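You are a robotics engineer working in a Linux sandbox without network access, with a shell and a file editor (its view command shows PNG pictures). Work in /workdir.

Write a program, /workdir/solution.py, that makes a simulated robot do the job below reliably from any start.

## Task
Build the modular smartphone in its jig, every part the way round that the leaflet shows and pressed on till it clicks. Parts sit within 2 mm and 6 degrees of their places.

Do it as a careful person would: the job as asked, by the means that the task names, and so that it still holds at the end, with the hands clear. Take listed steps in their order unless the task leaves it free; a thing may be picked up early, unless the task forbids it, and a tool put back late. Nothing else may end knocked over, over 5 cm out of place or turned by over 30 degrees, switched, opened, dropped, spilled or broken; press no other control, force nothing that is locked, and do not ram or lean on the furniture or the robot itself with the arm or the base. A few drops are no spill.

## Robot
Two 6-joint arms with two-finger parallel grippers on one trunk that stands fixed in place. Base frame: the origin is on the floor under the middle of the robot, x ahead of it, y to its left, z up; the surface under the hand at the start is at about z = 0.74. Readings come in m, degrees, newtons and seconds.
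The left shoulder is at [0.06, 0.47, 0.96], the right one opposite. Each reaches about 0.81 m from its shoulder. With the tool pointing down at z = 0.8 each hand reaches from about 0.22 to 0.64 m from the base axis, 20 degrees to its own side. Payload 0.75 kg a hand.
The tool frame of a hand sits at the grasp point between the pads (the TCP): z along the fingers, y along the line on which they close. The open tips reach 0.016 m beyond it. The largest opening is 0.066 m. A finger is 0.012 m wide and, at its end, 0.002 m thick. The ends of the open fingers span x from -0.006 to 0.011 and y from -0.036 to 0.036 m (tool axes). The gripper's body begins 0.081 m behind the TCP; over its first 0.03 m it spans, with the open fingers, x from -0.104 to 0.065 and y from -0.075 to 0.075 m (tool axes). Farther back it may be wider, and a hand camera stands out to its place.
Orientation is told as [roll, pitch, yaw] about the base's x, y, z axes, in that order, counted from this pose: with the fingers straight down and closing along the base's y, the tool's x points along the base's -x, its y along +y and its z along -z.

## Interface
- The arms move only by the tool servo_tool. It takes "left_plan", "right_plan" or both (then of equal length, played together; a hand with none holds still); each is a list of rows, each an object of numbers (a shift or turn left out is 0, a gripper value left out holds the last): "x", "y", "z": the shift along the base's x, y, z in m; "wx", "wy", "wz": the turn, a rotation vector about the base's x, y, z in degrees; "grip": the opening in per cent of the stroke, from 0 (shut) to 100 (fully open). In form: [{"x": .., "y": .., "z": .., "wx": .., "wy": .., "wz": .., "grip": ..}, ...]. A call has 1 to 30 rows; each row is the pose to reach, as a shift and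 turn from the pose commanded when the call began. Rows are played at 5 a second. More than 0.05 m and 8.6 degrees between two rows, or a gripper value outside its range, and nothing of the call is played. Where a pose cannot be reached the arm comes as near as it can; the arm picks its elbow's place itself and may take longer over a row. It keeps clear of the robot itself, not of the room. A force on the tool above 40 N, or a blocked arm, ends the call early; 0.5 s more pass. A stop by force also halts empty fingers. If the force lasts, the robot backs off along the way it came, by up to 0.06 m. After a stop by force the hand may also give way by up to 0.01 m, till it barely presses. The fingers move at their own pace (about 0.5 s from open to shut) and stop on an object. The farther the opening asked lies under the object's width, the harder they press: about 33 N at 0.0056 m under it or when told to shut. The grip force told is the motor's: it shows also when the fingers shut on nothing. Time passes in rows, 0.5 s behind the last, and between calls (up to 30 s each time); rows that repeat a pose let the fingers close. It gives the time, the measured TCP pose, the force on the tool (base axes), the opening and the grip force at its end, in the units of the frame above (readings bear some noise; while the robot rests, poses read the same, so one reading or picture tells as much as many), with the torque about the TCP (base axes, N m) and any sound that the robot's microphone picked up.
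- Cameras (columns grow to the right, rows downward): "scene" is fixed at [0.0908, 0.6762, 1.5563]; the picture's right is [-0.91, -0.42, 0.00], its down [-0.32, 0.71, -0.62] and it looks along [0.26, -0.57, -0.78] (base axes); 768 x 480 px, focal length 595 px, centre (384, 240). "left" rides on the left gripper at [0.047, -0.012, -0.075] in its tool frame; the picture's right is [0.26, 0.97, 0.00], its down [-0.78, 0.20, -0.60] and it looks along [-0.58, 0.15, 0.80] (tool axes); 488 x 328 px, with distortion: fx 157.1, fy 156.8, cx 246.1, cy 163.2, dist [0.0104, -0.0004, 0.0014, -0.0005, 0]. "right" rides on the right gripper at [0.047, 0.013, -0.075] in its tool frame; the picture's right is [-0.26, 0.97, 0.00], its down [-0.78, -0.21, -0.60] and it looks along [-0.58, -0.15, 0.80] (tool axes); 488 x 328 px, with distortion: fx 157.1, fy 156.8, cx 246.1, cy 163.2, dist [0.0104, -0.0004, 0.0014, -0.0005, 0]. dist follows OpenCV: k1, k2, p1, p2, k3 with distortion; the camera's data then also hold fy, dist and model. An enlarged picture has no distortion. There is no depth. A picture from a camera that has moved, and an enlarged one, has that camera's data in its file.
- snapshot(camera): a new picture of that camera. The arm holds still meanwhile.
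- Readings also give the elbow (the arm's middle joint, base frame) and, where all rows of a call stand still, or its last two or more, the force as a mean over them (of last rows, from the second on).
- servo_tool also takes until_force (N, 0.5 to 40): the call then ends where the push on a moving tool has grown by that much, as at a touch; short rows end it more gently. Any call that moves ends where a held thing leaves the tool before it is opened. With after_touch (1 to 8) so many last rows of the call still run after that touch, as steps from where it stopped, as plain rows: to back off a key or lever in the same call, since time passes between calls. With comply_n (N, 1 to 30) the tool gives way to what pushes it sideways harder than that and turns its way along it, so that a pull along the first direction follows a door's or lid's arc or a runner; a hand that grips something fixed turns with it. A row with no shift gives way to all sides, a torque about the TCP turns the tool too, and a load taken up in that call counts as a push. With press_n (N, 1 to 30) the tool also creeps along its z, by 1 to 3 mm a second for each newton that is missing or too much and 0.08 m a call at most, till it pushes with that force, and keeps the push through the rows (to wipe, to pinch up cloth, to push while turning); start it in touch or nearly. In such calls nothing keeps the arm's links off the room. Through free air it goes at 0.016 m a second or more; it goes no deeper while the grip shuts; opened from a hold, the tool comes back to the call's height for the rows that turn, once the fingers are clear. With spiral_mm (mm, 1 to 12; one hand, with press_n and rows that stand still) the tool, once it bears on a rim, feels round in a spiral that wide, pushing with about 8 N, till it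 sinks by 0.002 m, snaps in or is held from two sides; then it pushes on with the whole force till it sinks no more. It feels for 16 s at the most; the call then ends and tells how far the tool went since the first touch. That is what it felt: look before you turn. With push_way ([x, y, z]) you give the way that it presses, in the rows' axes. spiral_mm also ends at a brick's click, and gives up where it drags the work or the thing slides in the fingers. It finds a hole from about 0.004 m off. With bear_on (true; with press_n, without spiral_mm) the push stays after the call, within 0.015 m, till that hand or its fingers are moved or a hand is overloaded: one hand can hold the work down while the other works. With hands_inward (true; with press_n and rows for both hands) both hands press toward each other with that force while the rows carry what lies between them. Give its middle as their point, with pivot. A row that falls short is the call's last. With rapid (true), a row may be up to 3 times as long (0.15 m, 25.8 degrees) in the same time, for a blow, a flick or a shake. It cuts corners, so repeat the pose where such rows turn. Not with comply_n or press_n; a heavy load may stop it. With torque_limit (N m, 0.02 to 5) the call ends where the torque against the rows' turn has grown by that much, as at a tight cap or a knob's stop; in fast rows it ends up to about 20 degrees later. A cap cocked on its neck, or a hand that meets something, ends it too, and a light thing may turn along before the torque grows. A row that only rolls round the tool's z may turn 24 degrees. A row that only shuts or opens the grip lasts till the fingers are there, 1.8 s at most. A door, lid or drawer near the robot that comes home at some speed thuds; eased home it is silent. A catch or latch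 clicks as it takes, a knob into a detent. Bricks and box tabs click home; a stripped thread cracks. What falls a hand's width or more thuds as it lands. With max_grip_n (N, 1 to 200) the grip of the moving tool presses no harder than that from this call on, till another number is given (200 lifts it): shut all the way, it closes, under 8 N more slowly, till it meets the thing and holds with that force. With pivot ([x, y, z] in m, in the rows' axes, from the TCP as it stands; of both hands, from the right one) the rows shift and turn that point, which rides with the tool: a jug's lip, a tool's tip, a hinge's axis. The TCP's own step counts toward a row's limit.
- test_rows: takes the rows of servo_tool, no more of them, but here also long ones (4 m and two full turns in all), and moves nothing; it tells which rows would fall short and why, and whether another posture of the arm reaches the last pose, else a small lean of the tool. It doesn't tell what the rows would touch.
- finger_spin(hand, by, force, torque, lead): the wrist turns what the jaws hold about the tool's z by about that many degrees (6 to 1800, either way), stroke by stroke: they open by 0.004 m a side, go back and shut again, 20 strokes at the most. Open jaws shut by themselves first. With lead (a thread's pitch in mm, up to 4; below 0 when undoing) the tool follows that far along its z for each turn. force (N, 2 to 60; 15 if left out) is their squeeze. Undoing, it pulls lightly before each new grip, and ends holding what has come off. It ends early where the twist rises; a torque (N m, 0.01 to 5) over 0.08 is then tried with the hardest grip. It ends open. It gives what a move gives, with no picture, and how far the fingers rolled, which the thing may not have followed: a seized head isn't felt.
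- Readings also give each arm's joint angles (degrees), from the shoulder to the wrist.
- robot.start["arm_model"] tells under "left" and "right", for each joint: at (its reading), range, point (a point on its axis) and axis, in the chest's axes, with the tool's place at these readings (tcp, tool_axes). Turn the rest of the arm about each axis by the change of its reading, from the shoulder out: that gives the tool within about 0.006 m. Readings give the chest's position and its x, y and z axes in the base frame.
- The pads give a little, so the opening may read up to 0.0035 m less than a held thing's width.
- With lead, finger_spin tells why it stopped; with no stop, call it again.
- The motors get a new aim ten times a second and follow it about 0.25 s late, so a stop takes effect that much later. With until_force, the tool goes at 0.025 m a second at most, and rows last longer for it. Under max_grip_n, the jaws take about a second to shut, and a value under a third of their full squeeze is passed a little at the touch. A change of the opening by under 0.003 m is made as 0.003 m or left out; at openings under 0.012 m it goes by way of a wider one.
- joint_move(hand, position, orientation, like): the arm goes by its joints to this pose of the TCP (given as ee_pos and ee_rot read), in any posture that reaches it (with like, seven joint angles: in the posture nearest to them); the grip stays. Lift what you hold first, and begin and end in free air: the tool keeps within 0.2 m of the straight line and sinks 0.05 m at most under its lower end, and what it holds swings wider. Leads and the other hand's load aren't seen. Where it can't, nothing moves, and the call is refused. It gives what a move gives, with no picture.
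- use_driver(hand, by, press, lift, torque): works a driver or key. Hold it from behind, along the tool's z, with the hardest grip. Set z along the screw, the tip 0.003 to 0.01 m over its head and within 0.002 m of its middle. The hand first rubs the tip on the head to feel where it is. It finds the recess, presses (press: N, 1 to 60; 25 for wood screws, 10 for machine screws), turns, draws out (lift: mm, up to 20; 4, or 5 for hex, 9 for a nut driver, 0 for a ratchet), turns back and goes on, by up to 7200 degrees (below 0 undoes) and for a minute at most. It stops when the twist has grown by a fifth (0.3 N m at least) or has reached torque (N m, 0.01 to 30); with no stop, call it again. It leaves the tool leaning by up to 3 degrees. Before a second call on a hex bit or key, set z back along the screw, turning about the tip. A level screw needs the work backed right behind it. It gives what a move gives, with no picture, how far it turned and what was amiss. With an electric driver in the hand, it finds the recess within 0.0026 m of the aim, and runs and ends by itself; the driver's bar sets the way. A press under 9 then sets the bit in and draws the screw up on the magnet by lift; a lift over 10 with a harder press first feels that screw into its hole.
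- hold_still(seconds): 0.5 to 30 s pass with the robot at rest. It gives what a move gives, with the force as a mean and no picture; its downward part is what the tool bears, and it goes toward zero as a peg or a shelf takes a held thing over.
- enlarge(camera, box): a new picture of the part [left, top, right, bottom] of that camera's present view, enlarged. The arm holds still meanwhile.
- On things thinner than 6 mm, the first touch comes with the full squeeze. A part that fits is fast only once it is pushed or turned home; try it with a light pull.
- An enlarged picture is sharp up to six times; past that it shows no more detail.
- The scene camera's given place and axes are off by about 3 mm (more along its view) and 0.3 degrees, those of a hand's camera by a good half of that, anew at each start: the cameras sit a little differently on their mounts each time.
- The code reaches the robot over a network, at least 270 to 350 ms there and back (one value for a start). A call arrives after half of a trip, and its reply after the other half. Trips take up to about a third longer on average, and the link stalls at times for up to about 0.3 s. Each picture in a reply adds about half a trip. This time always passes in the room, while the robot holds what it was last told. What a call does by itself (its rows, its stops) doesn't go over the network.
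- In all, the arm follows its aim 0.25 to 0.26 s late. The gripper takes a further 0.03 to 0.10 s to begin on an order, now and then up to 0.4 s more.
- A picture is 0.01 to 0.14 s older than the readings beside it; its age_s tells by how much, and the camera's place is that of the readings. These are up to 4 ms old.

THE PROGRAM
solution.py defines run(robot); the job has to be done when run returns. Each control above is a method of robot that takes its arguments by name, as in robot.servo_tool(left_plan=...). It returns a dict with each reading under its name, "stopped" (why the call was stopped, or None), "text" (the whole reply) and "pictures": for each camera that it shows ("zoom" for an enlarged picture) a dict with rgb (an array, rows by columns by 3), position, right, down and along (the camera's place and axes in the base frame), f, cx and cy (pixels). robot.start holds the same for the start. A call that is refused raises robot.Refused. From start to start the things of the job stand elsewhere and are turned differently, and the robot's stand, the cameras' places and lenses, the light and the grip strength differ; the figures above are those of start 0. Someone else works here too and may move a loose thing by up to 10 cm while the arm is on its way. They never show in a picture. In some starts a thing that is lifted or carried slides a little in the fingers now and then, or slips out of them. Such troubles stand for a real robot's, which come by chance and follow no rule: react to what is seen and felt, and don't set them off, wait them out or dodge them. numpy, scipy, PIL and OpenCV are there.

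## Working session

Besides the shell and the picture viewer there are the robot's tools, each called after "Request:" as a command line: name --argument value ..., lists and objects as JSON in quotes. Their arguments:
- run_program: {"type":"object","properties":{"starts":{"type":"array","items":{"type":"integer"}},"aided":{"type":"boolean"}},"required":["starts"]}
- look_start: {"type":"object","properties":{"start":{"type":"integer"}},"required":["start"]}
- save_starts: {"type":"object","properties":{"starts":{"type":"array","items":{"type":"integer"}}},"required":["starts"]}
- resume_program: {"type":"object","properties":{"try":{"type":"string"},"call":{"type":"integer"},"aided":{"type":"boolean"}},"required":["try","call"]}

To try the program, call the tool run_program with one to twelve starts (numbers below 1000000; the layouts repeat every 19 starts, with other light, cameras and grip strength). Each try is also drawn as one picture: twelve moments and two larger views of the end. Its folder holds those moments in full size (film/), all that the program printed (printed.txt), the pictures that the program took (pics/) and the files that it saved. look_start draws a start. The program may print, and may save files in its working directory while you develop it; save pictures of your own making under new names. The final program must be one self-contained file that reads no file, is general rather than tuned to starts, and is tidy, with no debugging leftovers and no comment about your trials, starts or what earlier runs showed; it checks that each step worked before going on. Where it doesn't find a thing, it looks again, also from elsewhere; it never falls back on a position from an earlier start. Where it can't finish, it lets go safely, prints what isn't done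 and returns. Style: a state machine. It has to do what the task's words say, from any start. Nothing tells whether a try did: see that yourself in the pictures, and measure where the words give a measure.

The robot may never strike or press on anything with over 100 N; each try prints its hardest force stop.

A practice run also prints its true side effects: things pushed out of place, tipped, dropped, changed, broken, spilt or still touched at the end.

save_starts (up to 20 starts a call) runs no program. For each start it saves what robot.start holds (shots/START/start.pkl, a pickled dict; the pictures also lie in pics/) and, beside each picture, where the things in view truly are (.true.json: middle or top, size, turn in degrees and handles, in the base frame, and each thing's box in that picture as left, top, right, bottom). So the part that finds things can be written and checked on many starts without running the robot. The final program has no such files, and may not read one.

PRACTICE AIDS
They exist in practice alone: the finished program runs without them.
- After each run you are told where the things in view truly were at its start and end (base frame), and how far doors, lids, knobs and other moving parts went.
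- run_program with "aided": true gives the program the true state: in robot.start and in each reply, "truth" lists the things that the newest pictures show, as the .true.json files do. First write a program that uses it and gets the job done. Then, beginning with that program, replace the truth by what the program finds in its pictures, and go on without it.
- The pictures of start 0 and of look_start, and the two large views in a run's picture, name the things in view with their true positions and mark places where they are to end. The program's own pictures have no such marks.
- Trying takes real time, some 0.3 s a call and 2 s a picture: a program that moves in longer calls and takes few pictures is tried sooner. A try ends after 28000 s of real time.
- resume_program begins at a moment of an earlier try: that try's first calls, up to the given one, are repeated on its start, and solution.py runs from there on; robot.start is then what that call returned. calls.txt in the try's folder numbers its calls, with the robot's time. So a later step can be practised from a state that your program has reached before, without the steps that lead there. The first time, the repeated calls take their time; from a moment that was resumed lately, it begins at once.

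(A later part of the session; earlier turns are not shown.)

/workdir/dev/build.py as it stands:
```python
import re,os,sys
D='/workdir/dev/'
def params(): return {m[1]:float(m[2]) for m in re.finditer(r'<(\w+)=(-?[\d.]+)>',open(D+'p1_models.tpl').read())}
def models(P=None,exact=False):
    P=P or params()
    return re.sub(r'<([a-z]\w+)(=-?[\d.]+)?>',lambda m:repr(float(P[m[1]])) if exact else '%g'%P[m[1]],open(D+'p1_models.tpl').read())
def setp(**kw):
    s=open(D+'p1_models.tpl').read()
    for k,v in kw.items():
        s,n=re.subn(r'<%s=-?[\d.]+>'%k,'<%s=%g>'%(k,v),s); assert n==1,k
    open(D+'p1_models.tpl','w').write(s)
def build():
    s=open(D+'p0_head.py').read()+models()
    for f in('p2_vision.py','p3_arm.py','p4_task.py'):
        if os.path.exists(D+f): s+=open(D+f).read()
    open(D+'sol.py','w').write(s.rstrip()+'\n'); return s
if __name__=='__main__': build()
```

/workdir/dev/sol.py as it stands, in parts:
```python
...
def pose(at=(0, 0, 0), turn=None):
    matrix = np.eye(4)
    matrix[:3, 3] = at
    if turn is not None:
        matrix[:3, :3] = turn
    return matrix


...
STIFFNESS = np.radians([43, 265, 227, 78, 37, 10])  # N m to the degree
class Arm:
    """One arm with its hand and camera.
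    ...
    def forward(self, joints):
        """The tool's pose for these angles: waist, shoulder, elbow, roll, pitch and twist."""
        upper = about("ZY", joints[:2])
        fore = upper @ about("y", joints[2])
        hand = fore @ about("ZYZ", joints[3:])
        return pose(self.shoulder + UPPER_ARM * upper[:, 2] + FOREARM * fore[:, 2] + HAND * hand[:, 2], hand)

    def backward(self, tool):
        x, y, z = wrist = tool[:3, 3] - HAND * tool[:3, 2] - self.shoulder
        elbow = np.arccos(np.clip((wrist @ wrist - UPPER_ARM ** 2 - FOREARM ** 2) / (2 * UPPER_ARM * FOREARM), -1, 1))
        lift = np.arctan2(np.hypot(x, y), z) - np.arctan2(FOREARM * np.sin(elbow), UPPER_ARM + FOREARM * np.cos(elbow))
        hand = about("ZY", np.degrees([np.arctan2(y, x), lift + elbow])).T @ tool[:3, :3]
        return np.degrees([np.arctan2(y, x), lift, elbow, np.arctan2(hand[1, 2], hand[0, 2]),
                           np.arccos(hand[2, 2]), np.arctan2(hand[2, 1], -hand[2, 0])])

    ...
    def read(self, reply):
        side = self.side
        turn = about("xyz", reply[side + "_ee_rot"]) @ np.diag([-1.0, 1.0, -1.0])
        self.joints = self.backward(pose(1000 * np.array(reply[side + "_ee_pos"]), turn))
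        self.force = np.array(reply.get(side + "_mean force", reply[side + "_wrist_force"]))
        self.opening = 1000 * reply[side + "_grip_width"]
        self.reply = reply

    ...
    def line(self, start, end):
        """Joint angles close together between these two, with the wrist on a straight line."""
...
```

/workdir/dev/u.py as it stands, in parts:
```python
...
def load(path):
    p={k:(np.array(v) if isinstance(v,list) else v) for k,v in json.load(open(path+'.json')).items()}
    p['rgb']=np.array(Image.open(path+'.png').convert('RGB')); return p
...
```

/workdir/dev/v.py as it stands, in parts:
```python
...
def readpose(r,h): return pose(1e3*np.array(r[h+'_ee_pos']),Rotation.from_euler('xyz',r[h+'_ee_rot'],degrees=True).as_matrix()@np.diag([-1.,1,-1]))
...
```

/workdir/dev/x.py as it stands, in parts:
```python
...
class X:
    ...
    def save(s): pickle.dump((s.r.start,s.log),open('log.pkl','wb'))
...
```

```bash
cd /workdir && cat > tmp/id7.py <<'E'
import sys; sys.path.insert(0,'dev')
from v import *
st,log=pickle.load(open(glob.glob(f'runs/{sys.argv[1]}*/log.pkl')[0],'rb'))
class R: start=st
a=Arm(R,'left'); C=readpose(st,'left'); C[:3,:3]=np.diag([-1.,1,-1])
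for n,name,k,r in log:
    if name!='servo_tool' or 'left_plan' not in k: continue
    l=k['left_plan'][-1]
    C=pose(C[:3,3]+1e3*np.array([l[c] for c in 'xyz']),Rotation.from_rotvec([l[c] for c in('wx','wy','wz')],degrees=True).as_matrix()@C[:3,:3])
    a.read(r); q=a.joints; w=np.r_[a.force,r['left_wrist_torque']]
    J=np.array([np.r_[(a.forward(q+s)-a.forward(q-s))[:3,3]/1e3,Rotation.from_matrix(a.forward(q+s)[:3,:3]@a.forward(q-s)[:3,:3].T).as_rotvec()] for s in .5*np.eye(6)])*180/np.pi
    tau=-J@w; dr=a.backward(C)
    if int(sys.argv[2])<=n<int(sys.argv[3]): print(n,len(k['left_plan']),'q',q-[-40.5,53.9,69.6,-3,58.5,-40.2],'aim-q',dr-q,'tau/k',tau/STIFFNESS,'res',(dr-q-tau/STIFFNESS)[[1,2,4]])
E
python tmp/id7.py 018 5 75
```

```text
5 3 q [ 0.03 -2.71  0.31 -0.33  1.08 -0.3 ] aim-q [ 0.23  0.74 -1.14 -0.1  -0.53  0.29] tau/k [-0.75 -0.08 -0.2  -0.13 -0.75  0.31] res [ 0.82 -0.94  0.22]
7 3 q [ 0.07 -0.64  0.07 -0.18  1.12  0.53] aim-q [-0.01  0.75 -1.46  0.22 -0.63 -0.12] tau/k [-0.08 -0.03 -0.32  0.05 -1.36  0.39] res [ 0.78 -1.15  0.73]
8 3 q [ 0.09 -0.6  -0.56  0.01  1.31 -0.37] aim-q [-0.08  0.37 -1.01 -0.04 -0.91 -0.28] tau/k [-0.23 -0.05 -0.37 -0.12 -1.47 -0.3 ] res [ 0.42 -0.64  0.57]
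9 3 q [ 0.05 -0.58 -0.57 -0.23  1.12  0.31] aim-q [-0.07  0.2  -0.25 -0.01 -0.88  0.12] tau/k [0.1  0.14 0.11 0.05 0.19 0.39] res [ 0.06 -0.36 -1.07]
10 3 q [ 0.06 -0.57 -0.06 -0.24  0.74  0.24] aim-q [-0.06  0.08 -0.61  0.26 -0.57 -0.73] tau/k [ 0.    0.12  0.26 -0.01  0.82 -0.4 ] res [-0.04 -0.88 -1.39]
11 3 q [ 0.04 -0.51 -0.51  0.05  1.59 -0.33] aim-q [-0.05 -0.01 -0.87  0.01 -1.06 -0.23] tau/k [ 0.13 -0.1  -0.33 -0.02 -1.22 -0.29] res [ 0.09 -0.55  0.16]
12 3 q [ 0.05 -0.56 -0.43 -0.24  0.97  0.22] aim-q [-0.03 -0.21 -0.23 -0.11 -1.1   0.26] tau/k [ 0.01  0.03  0.01  0.   -0.1   0.19] res [-0.24 -0.24 -1.  ]
14 10 q [ 0.08  0.24 -0.46  0.16  0.25  0.28] aim-q [ 0.08  0.78  0.31 -0.04 -1.32  0.03] tau/k [ 0.21  1.02  0.49  0.11 -0.71 -0.09] res [-0.23 -0.17 -0.61]
15 10 q [ 0.1   0.4  -0.83 -0.11  0.12  0.43] aim-q [ 0.06  0.62  0.68  0.24 -1.19 -0.12] tau/k [ 0.17  0.9   0.63  0.08  0.32 -0.04] res [-0.28  0.05 -1.52]
16 10 q [ 0.08  0.29 -0.52 -0.1   0.19  0.21] aim-q [ 0.08  0.73  0.38  0.23 -1.27  0.1 ] tau/k [-0.55  1.27  0.72  0.05 -0.32  0.61] res [-0.55 -0.35 -0.95]
17 10 q [ 0.01  0.02 -0.02 -0.17  0.18  0.2 ] aim-q [ 0.14  1.   -0.12  0.3  -1.25  0.12] tau/k [ 0.86  0.94  0.26  0.28 -1.46  0.41] res [ 0.06 -0.38  0.21]
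18 10 q [ 0.03  0.16 -0.28 -0.04 -0.12  0.34] aim-q [ 0.12  0.86  0.14  0.16 -0.95 -0.03] tau/k [ 0.25  1.17  0.7   0.15 -0.09  0.01] res [-0.31 -0.57 -0.86]
19 10 q [-0.03  0.16 -0.26  0.05 -0.08  0.34] aim-q [ 0.18  0.86  0.12  0.07 -0.99 -0.02] tau/k [ 0.13  1.09  0.54  0.1  -0.61  0.25] res [-0.23 -0.42 -0.39]
20 10 q [-0.1   0.09 -0.14 -0.01  0.09  0.39] aim-q [ 0.26  0.93 -0.    0.13 -1.16 -0.08] tau/k [ 1.05  0.71  0.15  0.24 -1.24  0.05] res [ 0.22 -0.16  0.08]
21 10 q [ 0.07  0.2  -0.34 -0.11 -0.16  0.72] aim-q [ 0.09  0.82  0.19  0.24 -0.92 -0.4 ] tau/k [ 0.06  1.29  0.8   0.18 -0.03  0.37] res [-0.46 -0.61 -0.88]
22 10 q [ 0.03  0.26 -0.45 -0.02  0.09  0.42] aim-q [ 0.13  0.77  0.3   0.14 -1.17 -0.11] tau/k [ 0.46  1.09  0.57  0.15 -0.45  0.07] res [-0.33 -0.27 -0.71]
23 10 q [ 0.03  0.23 -0.38 -0.15  0.35  0.59] aim-q [ 0.13  0.79  0.23  0.27 -1.42 -0.28] tau/k [ 1.06  1.28  0.55  0.3  -1.12  0.26] res [-0.48 -0.32 -0.3 ]
24 16 q [ 0.    0.11 -0.17  0.06  0.01  0.26] aim-q [ 0.15  0.91  0.02  0.06 -1.08  0.05] tau/k [ 0.32  1.11  0.56  0.09 -0.55 -0.16] res [-0.21 -0.53 -0.54]
25 16 q [-0.05  0.26 -0.48  0.17  0.25  0.35] aim-q [ 0.21  0.76  0.34 -0.04 -1.32 -0.03] tau/k [ 0.14  0.97  0.31  0.17 -1.28  0.39] res [-0.21  0.03 -0.05]
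26 16 q [-0.09  0.19 -0.34  0.05 -0.03  0.27] aim-q [ 0.25  0.83  0.2   0.07 -1.04  0.05] tau/k [ 0.39  1.06  0.54  0.13 -0.47 -0.06] res [-0.23 -0.34 -0.58]
27 16 q [-0.08  0.19 -0.34 -0.07  0.4   0.35] aim-q [ 0.23  0.83  0.19  0.19 -1.47 -0.03] tau/k [ 0.3   1.33  0.57  0.16 -1.21  0.08] res [-0.5  -0.37 -0.26]
28 16 q [-0.14  0.21 -0.34  0.09  0.37  0.1 ] aim-q [ 0.3   0.81  0.2   0.04 -1.45  0.21] tau/k [ 0.83  1.07  0.38  0.23 -1.37  0.08] res [-0.26 -0.18 -0.08]
29 16 q [-0.08  0.23 -0.44  0.01  0.26  0.6 ] aim-q [ 0.24  0.79  0.3   0.12 -1.33 -0.29] tau/k [ 1.01  0.98  0.43  0.28 -0.68  0.26] res [-0.19 -0.13 -0.66]
30 16 q [-0.03  0.19 -0.38  0.04 -0.14  0.34] aim-q [ 0.19  0.83  0.24  0.08 -0.94 -0.02] tau/k [0.18 1.03 0.75 0.1  0.58 0.  ] res [-0.21 -0.52 -1.52]
31 16 q [-0.03  0.   -0.05  0.05 -0.14  0.24] aim-q [ 0.19  1.02 -0.1   0.08 -0.93  0.07] tau/k [ 0.02  0.95  0.49  0.09 -0.38 -0.  ] res [ 0.06 -0.59 -0.55]
32 16 q [ 0.03  0.16 -0.34 -0.1   0.15  0.37] aim-q [ 0.13  0.86  0.19  0.22 -1.23 -0.05] tau/k [ 0.58  0.82  0.41  0.16 -0.37 -0.07] res [ 0.05 -0.21 -0.86]
33 16 q [ 0.02  0.2  -0.34 -0.22  0.42  0.62] aim-q [ 0.14  0.82  0.2   0.35 -1.49 -0.31] tau/k [ 0.84  1.06  0.44  0.25 -1.02  0.01] res [-0.24 -0.24 -0.47]
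34 26 q [-0.02  0.18 -0.3  -0.07  0.36  0.3 ] aim-q [ 0.18  0.84  0.15  0.2  -1.44  0.02] tau/k [ 1.14  1.17  0.53  0.28 -0.92 -0.04] res [-0.34 -0.38 -0.52]
35 26 q [-0.04  0.19 -0.3   0.01  0.42  0.14] aim-q [ 0.2   0.83  0.15  0.11 -1.5   0.18] tau/k [ 0.31  1.16  0.43  0.19 -1.33  0.71] res [-0.33 -0.27 -0.16]
36 26 q [-0.1   0.19 -0.34 -0.01  0.06  0.59] aim-q [ 0.26  0.83  0.2   0.14 -1.13 -0.28] tau/k [ 0.26  1.07  0.69  0.14  0.23 -0.19] res [-0.24 -0.49 -1.37]
37 26 q [-0.15  0.16 -0.28 -0.08  0.23  0.38] aim-q [ 0.31  0.86  0.14  0.21 -1.3  -0.07] tau/k [ 0.8   1.03  0.32  0.25 -1.34  0.27] res [-0.18 -0.19  0.03]
38 26 q [-0.04  0.17 -0.29  0.06 -0.06  0.42] aim-q [ 0.19  0.85  0.14  0.07 -1.01 -0.11] tau/k [ 0.42  0.83  0.34  0.12 -0.73  0.06] res [ 0.02 -0.2  -0.28]
39 26 q [-0.03  0.12 -0.21  0.21 -0.11  0.15] aim-q [ 0.19  0.9   0.07 -0.09 -0.97  0.17] tau/k [ 0.03  0.83  0.34  0.08 -0.74  0.11] res [ 0.07 -0.27 -0.23]
40 26 q [-0.05  0.14 -0.23  0.05 -0.09  0.31] aim-q [ 0.21  0.88  0.09  0.07 -0.98  0.  ] tau/k [0.9  1.15 0.85 0.26 0.64 0.01] res [-0.27 -0.76 -1.62]
41 26 q [-0.04  0.22 -0.39  0.07  0.13  0.22] aim-q [ 0.19  0.8   0.25  0.06 -1.21  0.1 ] tau/k [ 0.02  0.81  0.23  0.06 -1.16  0.11] res [-0.    0.02 -0.05]
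42 26 q [-0.15  0.1  -0.19  0.06  0.04  0.21] aim-q [ 0.3   0.92  0.04  0.06 -1.12  0.1 ] tau/k [ 0.25  0.9   0.34  0.15 -0.9   0.1 ] res [ 0.02 -0.3  -0.21]
43 26 q [-0.08  0.15 -0.22 -0.17  0.25  0.19] aim-q [ 0.24  0.87  0.07  0.29 -1.32  0.12] tau/k [ 0.52  1.11  0.44  0.16 -1.21  0.15] res [-0.24 -0.36 -0.12]
44 3 q [-0.12  0.13 -0.29  0.19  0.59 -0.03] aim-q [ 0.19 -0.99 -0.07 -0.05 -1.3  -0.47] tau/k [-0.02 -0.14 -0.1  -0.03 -0.08 -0.23] res [-0.85  0.02 -1.22]
45 3 q [-0.12  0.1  -0.26 -0.08 -0.39 -0.08] aim-q [ 0.23 -1.25  0.03 -0.2  -0.94  0.08] tau/k [-0.1  -0.14  0.01 -0.05  0.45 -0.12] res [-1.11  0.02 -1.4 ]
46 3 q [-0.11 -0.35 -0.1  -0.02  0.47 -0.13] aim-q [ 0.24 -1.07 -0.02 -0.03 -1.35  0.3 ] tau/k [-0.16 -0.07  0.23  0.02  1.28  0.33] res [-1.   -0.25 -2.63]
47 3 q [-0.11 -0.4  -0.09 -0.05  0.08 -0.11] aim-q [ 0.24 -0.63 -0.1  -0.08 -1.46  0.43] tau/k [ 0.07 -0.09 -0.03 -0.01  0.08  0.2 ] res [-0.54 -0.07 -1.54]
48 3 q [-0.08 -0.39 -0.12 -0.07 -0.04 -0.07] aim-q [ 0.23 -0.45 -0.11 -0.02 -1.31  0.37] tau/k [0.24 0.03 0.15 0.04 0.58 0.19] res [-0.48 -0.26 -1.89]
49 3 q [-0.1  -0.41 -0.06 -0.01 -0.3  -0.11] aim-q [ 0.2  -0.49 -0.09 -0.06 -0.93  0.28] tau/k [0.12 0.05 0.25 0.02 0.93 0.25] res [-0.54 -0.33 -1.87]
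50 3 q [-0.07 -0.46  0.08 -0.04  0.13  0.13] aim-q [ 0.19 -0.35 -0.38 -0.11 -0.99  0.17] tau/k [0.11 0.01 0.07 0.04 0.32 0.34] res [-0.36 -0.45 -1.31]
51 3 q [-0.07 -0.42 -0.02 -0.02 -0.46  0.02] aim-q [ 0.16 -0.16 -0.63 -0.06 -0.69 -0.48] tau/k [ 0.18 -0.   -0.02 -0.02 -0.13 -0.39] res [-0.16 -0.6  -0.56]
52 3 q [-0.06 -0.4  -0.01  0.05  0.22 -0.1 ] aim-q [ 0.15 -0.38 -0.37 -0.15 -0.84 -0.08] tau/k [-0.12 -0.    0.06 -0.02  0.31  0.1 ] res [-0.38 -0.43 -1.15]
53 3 q [-0.08 -0.39 -0.03 -0.24 -0.11 -0.07] aim-q [ 0.16 -0.44 -0.37  0.03 -0.86  0.33] tau/k [0.1  0.03 0.13 0.02 0.49 0.12] res [-0.47 -0.5  -1.35]
54 3 q [-0.06 -0.44  0.05  0.29  0.11 -0.03] aim-q [ 0.17 -0.44 -0.41 -0.12 -0.77  0.2 ] tau/k [ 0.27 -0.05 -0.02  0.1   0.06  0.16] res [-0.39 -0.4  -0.83]
55 3 q [-0.03 -0.43 -0.09 -0.03  0.27  0.06] aim-q [ 0.11 -0.24 -0.48 -0.24 -1.14 -0.05] tau/k [ 0.16 -0.1  -0.23  0.   -0.8  -0.05] res [-0.15 -0.25 -0.34]
56 10 q [-0.05 -0.23 -0.05 -0.2   0.17  0.04] aim-q [ 0.12  0.37 -0.15  0.07 -0.82 -0.03] tau/k [0.21 0.17 0.18 0.04 0.27 0.14] res [ 0.19 -0.32 -1.09]
57 3 q [-0.06 -0.34 -0.04  0.    0.54  0.02] aim-q [ 0.12 -1.31 -0.38  0.03 -1.09 -0.24] tau/k [-0.17 -0.1   0.15  0.    1.01  0.04] res [-1.21 -0.53 -2.1 ]
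58 3 q [-0.03 -0.39 -0.01 -0.05  0.01  0.08] aim-q [ 0.11 -0.84 -0.33 -0.1  -1.18 -0.23] tau/k [ 0.19 -0.08  0.07  0.03  0.52 -0.05] res [-0.75 -0.4  -1.7 ]
59 10 q [-0.06 -0.24 -0.03 -0.23 -0.12  0.05] aim-q [ 0.13  0.29 -0.08  0.08 -0.95 -0.02] tau/k [-0.32  0.14  0.15 -0.05  0.25  0.19] res [ 0.15 -0.23 -1.2 ]
60 3 q [ 0.   -0.41  0.   -0.07  0.65  0.02] aim-q [ 0.07 -1.35 -0.49  0.1  -1.32 -0.27] tau/k [ 0.27 -0.24 -0.08  0.05  0.33 -0.02] res [-1.11 -0.41 -1.65]
61 3 q [-0.02 -0.4  -0.13 -0.06 -0.01 -0.01] aim-q [ 0.03 -0.6  -0.31  0.03 -1.36 -0.14] tau/k [-0.1  -0.04  0.07 -0.    0.37 -0.1 ] res [-0.55 -0.38 -1.73]
62 3 q [ 0.01 -0.44 -0.03 -0.17 -0.27  0.08] aim-q [ 0.02 -0.62 -0.06  0.12 -0.93 -0.14] tau/k [-0.09  0.05  0.24  0.02  1.01  0.22] res [-0.67 -0.31 -1.93]
63 3 q [-0.02 -0.43 -0.06 -0.08 -0.19  0.01] aim-q [ 0.02 -0.47 -0.29  0.16 -0.67 -0.37] tau/k [-0.03 -0.01  0.16 -0.02  0.8  -0.13] res [-0.47 -0.45 -1.47]
64 3 q [-0.03 -0.47  0.01 -0.03  0.34 -0.04] aim-q [ 0.07 -0.49 -0.29  0.04 -1.09 -0.06] tau/k [ 0.03 -0.05 -0.14  0.07 -0.49  0.33] res [-0.44 -0.15 -0.61]
65 3 q [ 0.01 -0.51  0.05 -0.   -0.29  0.09] aim-q [ 0.05 -0.26 -0.51 -0.06 -0.87 -0.02] tau/k [ 0.17 -0.01 -0.03  0.07 -0.17  0.24] res [-0.25 -0.48 -0.7 ]
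66 3 q [ 0.02 -0.54  0.07 -0.05  0.06 -0.07] aim-q [-0.02 -0.12 -0.62 -0.01 -0.83 -0.33] tau/k [-0.08 -0.02 -0.07 -0.03 -0.28  0.07] res [-0.1  -0.56 -0.54]
67 3 q [ 0.   -0.51  0.02 -0.05  0.1   0.1 ] aim-q [-0.01 -0.07 -0.62  0.02 -1.05  0.05] tau/k [-0.16 -0.05 -0.2  -0.04 -0.74  0.23] res [-0.02 -0.42 -0.31]
68 10 q [ 0.01 -0.06 -0.07 -0.17  0.17  0.39] aim-q [ 0.1   0.06 -0.02  0.1  -1.01 -0.33] tau/k [ 0.49  0.11 -0.04  0.1  -0.53  0.25] res [-0.06  0.02 -0.48]
69 3 q [-0.01 -0.13 -0.36  0.26  0.84 -0.37] aim-q [ 0.01 -1.57 -0.02 -0.15 -1.4  -0.1 ] tau/k [ 0.01 -0.25 -0.15 -0.04 -0.03 -0.22] res [-1.32  0.13 -1.37]
70 3 q [ 0.02 -0.35 -0.01 -0.08 -0.32  0.05] aim-q [ 0.02 -1.4   0.37 -0.29 -1.11  0.5 ] tau/k [-0.15 -0.05  0.36  0.03  1.68  0.54] res [-1.36  0.01 -2.79]
71 3 q [ 0.02 -0.35  0.08 -0.12  0.09  0.07] aim-q [-0.02 -1.03 -0.06  0.02 -1.11 -0.15] tau/k [ 0.13 -0.09  0.09 -0.    0.68 -0.12] res [-0.94 -0.15 -1.79]
72 3 q [ 0.02 -0.37  0.08 -0.09 -0.39  0.05] aim-q [-0.02 -0.98 -0.29  0.04 -0.87 -0.2 ] tau/k [-0.16 -0.03  0.22 -0.04  1.11 -0.  ] res [-0.95 -0.52 -1.98]
73 3 q [ 0.01 -0.46  0.17 -0.1   0.25  0.05] aim-q [-0.02 -0.82 -0.43  0.03 -1.05 -0.16] tau/k [-0.03 -0.15 -0.14 -0.03 -0.19  0.23] res [-0.68 -0.29 -0.86]
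74 3 q [ 0.   -0.48  0.12 -0.12  0.18  0.05] aim-q [-0.   -0.47 -0.47  0.07 -1.34 -0.15] tau/k [ 0.1  -0.13 -0.3  -0.01 -1.02  0.01] res [-0.33 -0.18 -0.32]
```

```bash
cd /workdir && cat > tmp/id8.py <<'E'
import sys; sys.path.insert(0,'dev')
from v import *
st,log=pickle.load(open(glob.glob(f'runs/{sys.argv[1]}*/log.pkl')[0],'rb'))
class R: start=st
a=Arm(R,'left'); C=readpose(st,'left'); C[:3,:3]=np.diag([-1.,1,-1]); D=[]
for n,name,k,r in log:
    if name!='servo_tool' or 'left_plan' not in k: continue
    l=k['left_plan'][-1]
    C=pose(C[:3,3]+1e3*np.array([l[c] for c in 'xyz']),Rotation.from_rotvec([l[c] for c in('wx','wy','wz')],degrees=True).as_matrix()@C[:3,:3])
    q0=a.joints; a.read(r); q=a.joints; D.append(np.r_[n,q-q0,a.backward(C)-q,a.force])
D=np.array(D); im=np.full((6*170,1500,3),255,np.uint8)
for j in range(6):
    y0=j*170+85; c=np.median(D[:,7+j])
    for g in np.arange(-3,3.1,.5):
        y=int(y0-(g-c)*60)
        if abs(y-y0)<80: cv2.line(im,(0,y),(1500,y),(220,220,220)); cv2.putText(im,'%.1f'%g,(0,y),0,.4,(0,0,0))
    for d in D:
        col=(255,0,0) if d[1+j]>.1 else (0,0,255) if d[1+j]<-.1 else (150,150,150)
        cv2.circle(im,(int(40+d[0]*1450/D[-1,0]),int(y0-(d[7+j]-c)*60)),3,col,-1)
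save(im,'a')
E
python tmp/id8.py 018
```

```text
(no output)
```

View /workdir/tmp/a.png

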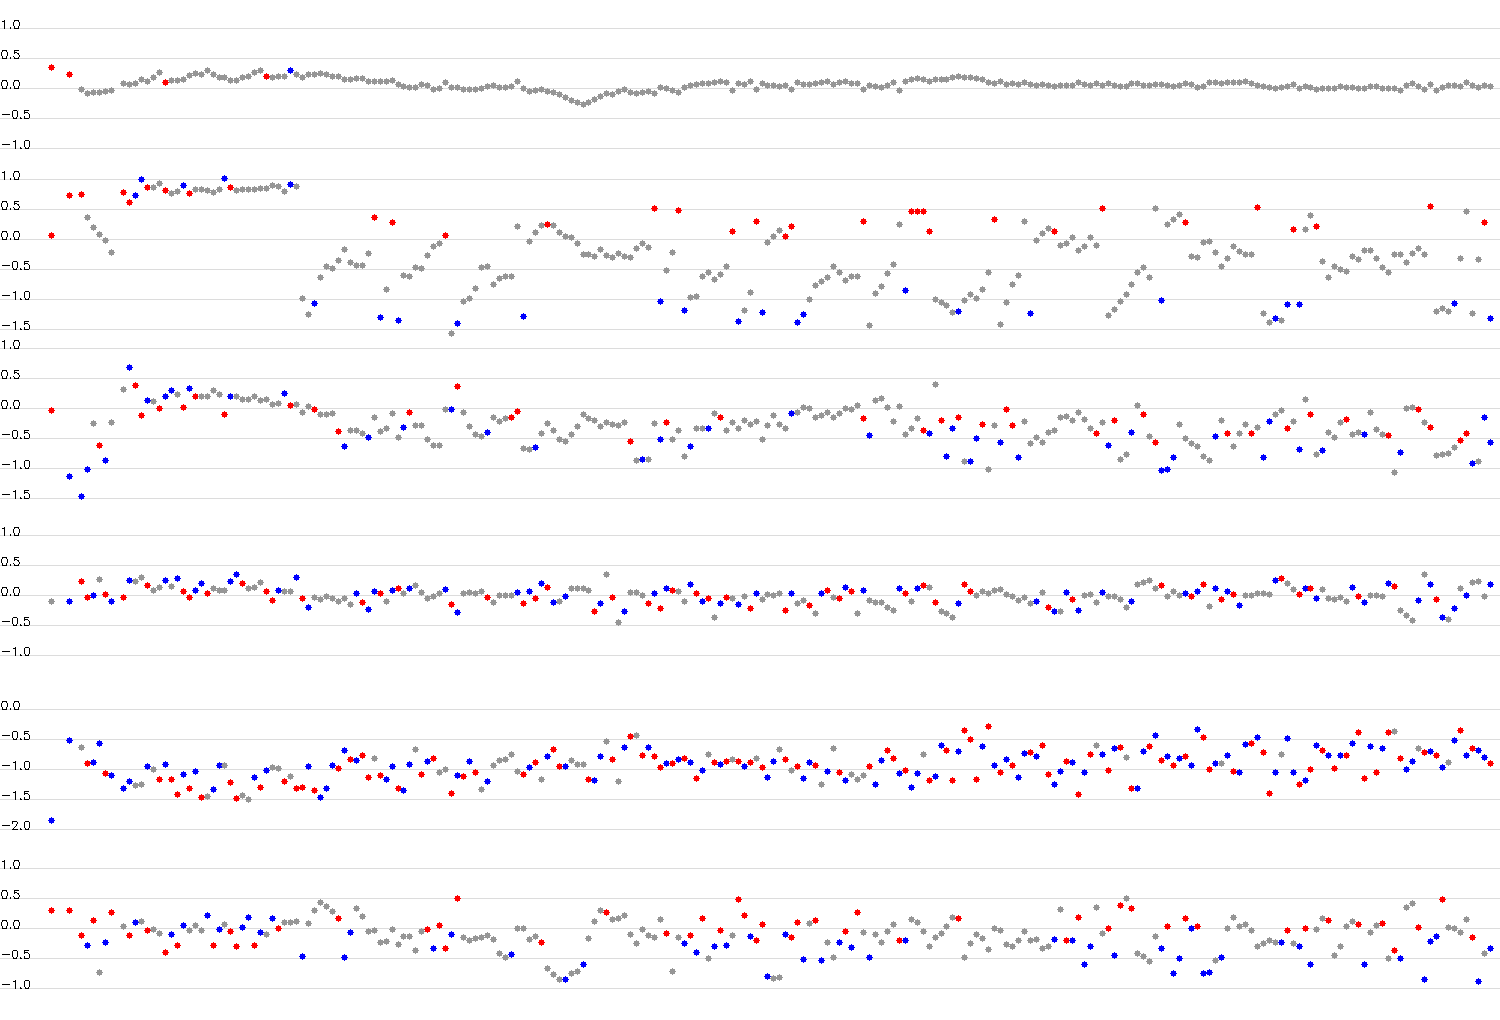

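```bash
cd /workdir && cat > tmp/id9.py <<'E'
import sys; sys.path.insert(0,'dev')
from v import *
st,log=pickle.load(open(glob.glob(f'runs/{sys.argv[1]}*/log.pkl')[0],'rb'))
class R: start=st
a=Arm(R,'left'); D=[]
for n,name,k,r in log:
    if name!='servo_tool' or 'left_plan' not in k: continue
    a.read(r); j=np.array(r['left_joint angles'])[[0,1,3,4,5,6]]*(-1,1,1,-1,1,-1)
    D.append(np.r_[a.joints-j,j,1e3*np.array(r['left_elbow'])])
    if 44<=n<75: print(n,j,(a.joints-j-[0,11.2,-11.2,0,0,0]),r['left_elbow'],r['left_ee_pos'],r['left_ee_rot'])
D=np.array(D); print(D[5:,:6].std(0),D[5:,:6].mean(0))
print(log[50][3]['text'])
E
python tmp/id9.py 018
```

```text
44 [-40.6  42.8  80.5  -2.9  59.1 -40.2] [-0.02  0.03  0.01  0.09 -0.01 -0.03] [0.248, 0.309, 1.1401] [0.4265, 0.1447, 0.7755] [-0.2, 3.4, 1.1]
45 [-40.6  42.8  80.5  -3.1  58.3 -40.2] [-0.02 -0.    0.04  0.02 -0.19 -0.08] [0.248, 0.309, 1.1401] [0.4286, 0.142, 0.7756] [-1.0, 2.8, 1.3]
46 [-40.6  42.3  80.7  -3.   59.  -40.2] [-0.01  0.05 -0.   -0.02 -0.03 -0.13] [0.247, 0.3099, 1.142] [0.4268, 0.1438, 0.7789] [-0.6, 3.2, 1.3]
47 [-40.6  42.3  80.6  -3.1  58.7 -40.2] [-0.01 -0.    0.11  0.05 -0.12 -0.11] [0.247, 0.3099, 1.142] [0.4278, 0.1428, 0.7792] [-0.9, 2.9, 1.3]
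48 [-40.6  42.3  80.6  -3.1  58.5 -40.2] [ 0.02  0.01  0.08  0.03 -0.04 -0.07] [0.247, 0.3099, 1.142] [0.4284, 0.1426, 0.7792] [-1.0, 2.8, 1.3]
49 [-40.6  42.3  80.7  -3.1  58.3 -40.2] [ 0.   -0.01  0.04  0.09 -0.1  -0.11] [0.247, 0.3099, 1.142] [0.4289, 0.1423, 0.7791] [-1.1, 2.6, 1.3]
50 [-40.6  42.3  80.8  -3.1  58.7 -40. ] [ 0.03 -0.06  0.08  0.06 -0.07 -0.07] [0.247, 0.3099, 1.142] [0.4273, 0.1438, 0.779] [-0.8, 3.0, 1.1]
51 [-40.6  42.3  80.8  -3.   58.1 -40.1] [ 0.03 -0.02 -0.02 -0.02 -0.06 -0.08] [0.247, 0.3099, 1.142] [0.4293, 0.1422, 0.779] [-1.2, 2.5, 1.2]
52 [-40.5  42.3  80.8  -3.   58.7 -40.2] [-0.06 -0.   -0.01  0.05  0.02 -0.1 ] [0.247, 0.3099, 1.142] [0.4276, 0.144, 0.7789] [-0.7, 3.0, 1.3]
53 [-40.5  42.3  80.8  -3.3  58.4 -40.2] [-0.08  0.01 -0.03  0.06 -0.01 -0.07] [0.247, 0.3099, 1.142] [0.4279, 0.1424, 0.7789] [-1.1, 2.9, 1.4]
54 [-40.5  42.3  80.8  -2.7  58.8 -40.1] [-0.06 -0.04  0.05 -0.01 -0.19 -0.13] [0.247, 0.3099, 1.142] [0.4281, 0.1445, 0.7789] [-0.6, 2.8, 1.1]
55 [-40.5  42.3  80.7  -3.   58.8 -40.1] [-0.03 -0.03  0.01 -0.03 -0.03 -0.04] [0.247, 0.3099, 1.142] [0.4279, 0.1437, 0.7795] [-0.8, 3.0, 1.2]
56 [-40.5  42.5  80.7  -3.2  58.8 -40.1] [-0.05 -0.03  0.05  0.   -0.13 -0.06] [0.2472, 0.3099, 1.1409] [0.4271, 0.1436, 0.7776] [-0.8, 3.2, 1.3]
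57 [-40.5  42.4  80.7  -3.1  59.2 -40.1] [-0.06 -0.04  0.06  0.1  -0.16 -0.08] [0.2472, 0.31, 1.142] [0.4266, 0.1446, 0.7785] [-0.5, 3.3, 1.2]
58 [-40.5  42.3  80.7  -3.1  58.6 -40.1] [-0.03  0.01  0.09  0.05 -0.09 -0.02] [0.2472, 0.31, 1.142] [0.4281, 0.1435, 0.7788] [-0.9, 2.9, 1.2]
59 [-40.5  42.5  80.7  -3.2  58.5 -40.1] [-0.06 -0.04  0.07 -0.03 -0.12 -0.05] [0.2469, 0.31, 1.141] [0.4277, 0.1429, 0.7776] [-1.0, 3.0, 1.3]
60 [-40.5  42.3  80.7  -3.1  59.3 -40.1] [ 0.   -0.01  0.1   0.03 -0.15 -0.08] [0.247, 0.3101, 1.1422] [0.4265, 0.1451, 0.779] [-0.5, 3.4, 1.3]
61 [-40.5  42.2  80.7  -3.1  58.5 -40.1] [-0.02  0.1  -0.03  0.04 -0.01 -0.11] [0.247, 0.3101, 1.1422] [0.4288, 0.143, 0.7794] [-1.0, 2.8, 1.3]
62 [-40.5  42.2  80.8  -3.1  58.3 -40.1] [ 0.01  0.06 -0.03 -0.07 -0.07 -0.02] [0.247, 0.3101, 1.1422] [0.4291, 0.1427, 0.7793] [-1.2, 2.7, 1.3]
63 [-40.5  42.2  80.8  -3.1  58.3 -40.1] [-0.02  0.07 -0.06  0.02  0.01 -0.09] [0.247, 0.3101, 1.1422] [0.429, 0.1428, 0.7793] [-1.1, 2.7, 1.3]
64 [-40.5  42.2  80.8  -3.1  59.  -40.1] [-0.03  0.03  0.01  0.07 -0.16 -0.14] [0.2473, 0.311, 1.142] [0.4273, 0.1442, 0.7794] [-0.7, 3.1, 1.3]
65 [-40.5  42.2  80.8  -3.   58.3 -40.1] [ 0.01 -0.01  0.05 -0.   -0.09 -0.01] [0.2473, 0.311, 1.142] [0.4292, 0.1432, 0.7795] [-1.1, 2.6, 1.2]
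66 [-40.5  42.2  80.7  -3.1  58.7 -40.3] [ 0.02 -0.04  0.17  0.05 -0.14  0.03] [0.2473, 0.311, 1.142] [0.4282, 0.144, 0.7797] [-0.9, 2.9, 1.4]
67 [-40.5  42.2  80.7  -3.1  58.7 -40. ] [ 0.   -0.01  0.12  0.05 -0.1  -0.1 ] [0.2473, 0.311, 1.142] [0.4282, 0.1438, 0.7797] [-0.9, 2.9, 1.2]
68 [-40.5  42.6  80.7  -3.2  58.8 -39.8] [ 0.01  0.04  0.03  0.03 -0.13 -0.01] [0.248, 0.3101, 1.141] [0.4271, 0.1443, 0.7762] [-0.7, 3.3, 1.0]
69 [-40.5  42.6  80.4  -2.8  59.4 -40.4] [-0.01 -0.03  0.04  0.06 -0.06 -0.17] [0.248, 0.3101, 1.141] [0.4276, 0.1453, 0.7781] [-0.2, 3.3, 1.5]
70 [-40.5  42.4  80.7  -3.1  58.3 -40.1] [ 0.02 -0.05  0.09  0.02 -0.12 -0.05] [0.2469, 0.3099, 1.142] [0.4291, 0.1431, 0.7784] [-1.1, 2.7, 1.3]
71 [-40.5  42.3  80.8  -3.1  58.7 -40.1] [ 0.02  0.05  0.08 -0.02 -0.11 -0.03] [0.2469, 0.3099, 1.142] [0.4275, 0.1443, 0.7781] [-0.8, 3.1, 1.3]
72 [-40.5  42.3  80.8  -3.1  58.2 -40.1] [ 0.02  0.03  0.08  0.01 -0.09 -0.05] [0.2469, 0.3099, 1.142] [0.4289, 0.1433, 0.7782] [-1.1, 2.7, 1.3]
73 [-40.5  42.3  80.8  -3.1  58.9 -40.1] [ 0.01 -0.06  0.17 -0.   -0.15 -0.05] [0.2469, 0.3099, 1.142] [0.4269, 0.1448, 0.7786] [-0.7, 3.2, 1.3]
74 [-40.5  42.3  80.8  -3.1  58.9 -40.1] [ 0.   -0.08  0.12 -0.02 -0.22 -0.05] [0.2469, 0.3099, 1.142] [0.4273, 0.1443, 0.779] [-0.8, 3.1, 1.3]
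[0.03 0.04 0.05 0.04 0.06 0.05] [ -0.02  11.2  -11.14   0.04  -0.11  -0.07]
time: 161.1
left_ee_pos: [0.4293, 0.1422, 0.779]
left_ee_rot: [-1.2, 2.5, 1.2]
left_wrist_force: [0.1, -0.4, 0.1]
left_mean force: [-0.31, 0.1, 0.15]
left_wrist_torque: [0.02, 0.01, -0.07]
left_grip_width: 0.0
left_grasp_force: 25.9
left_joint angles: [40.6, 42.3, 0.0, 80.8, 3.0, 58.1, 40.1]
left_elbow: [0.247, 0.3099, 1.142]
right_ee_pos: [0.3008, -0.4188, 1.0218]
right_ee_rot: [0.9, 0.3, -0.1]
right_wrist_force: [-0.1, -0.5, -0.4]
right_mean force: [0.0, 0.03, -0.2]
right_wrist_torque: [-0.01, -0.02, -0.02]
right_grip_width: 0.066
right_grasp_force: 0.1
right_joint angles: [11.2, -20.8, 0.0, 118.4, 1.0, 82.5, 11.2]
right_elbow: [0.01, -0.48, 1.262]
left joints allow a turn about the tool's z of: [210.0, -130.0]
chest position: [0.0001, -0.0, 0.9601]
chest axes: [[1.0, 0.0, 0.0], [0.0, 1.0, 0.0], [0.0, 0.0, 1.0]]
```

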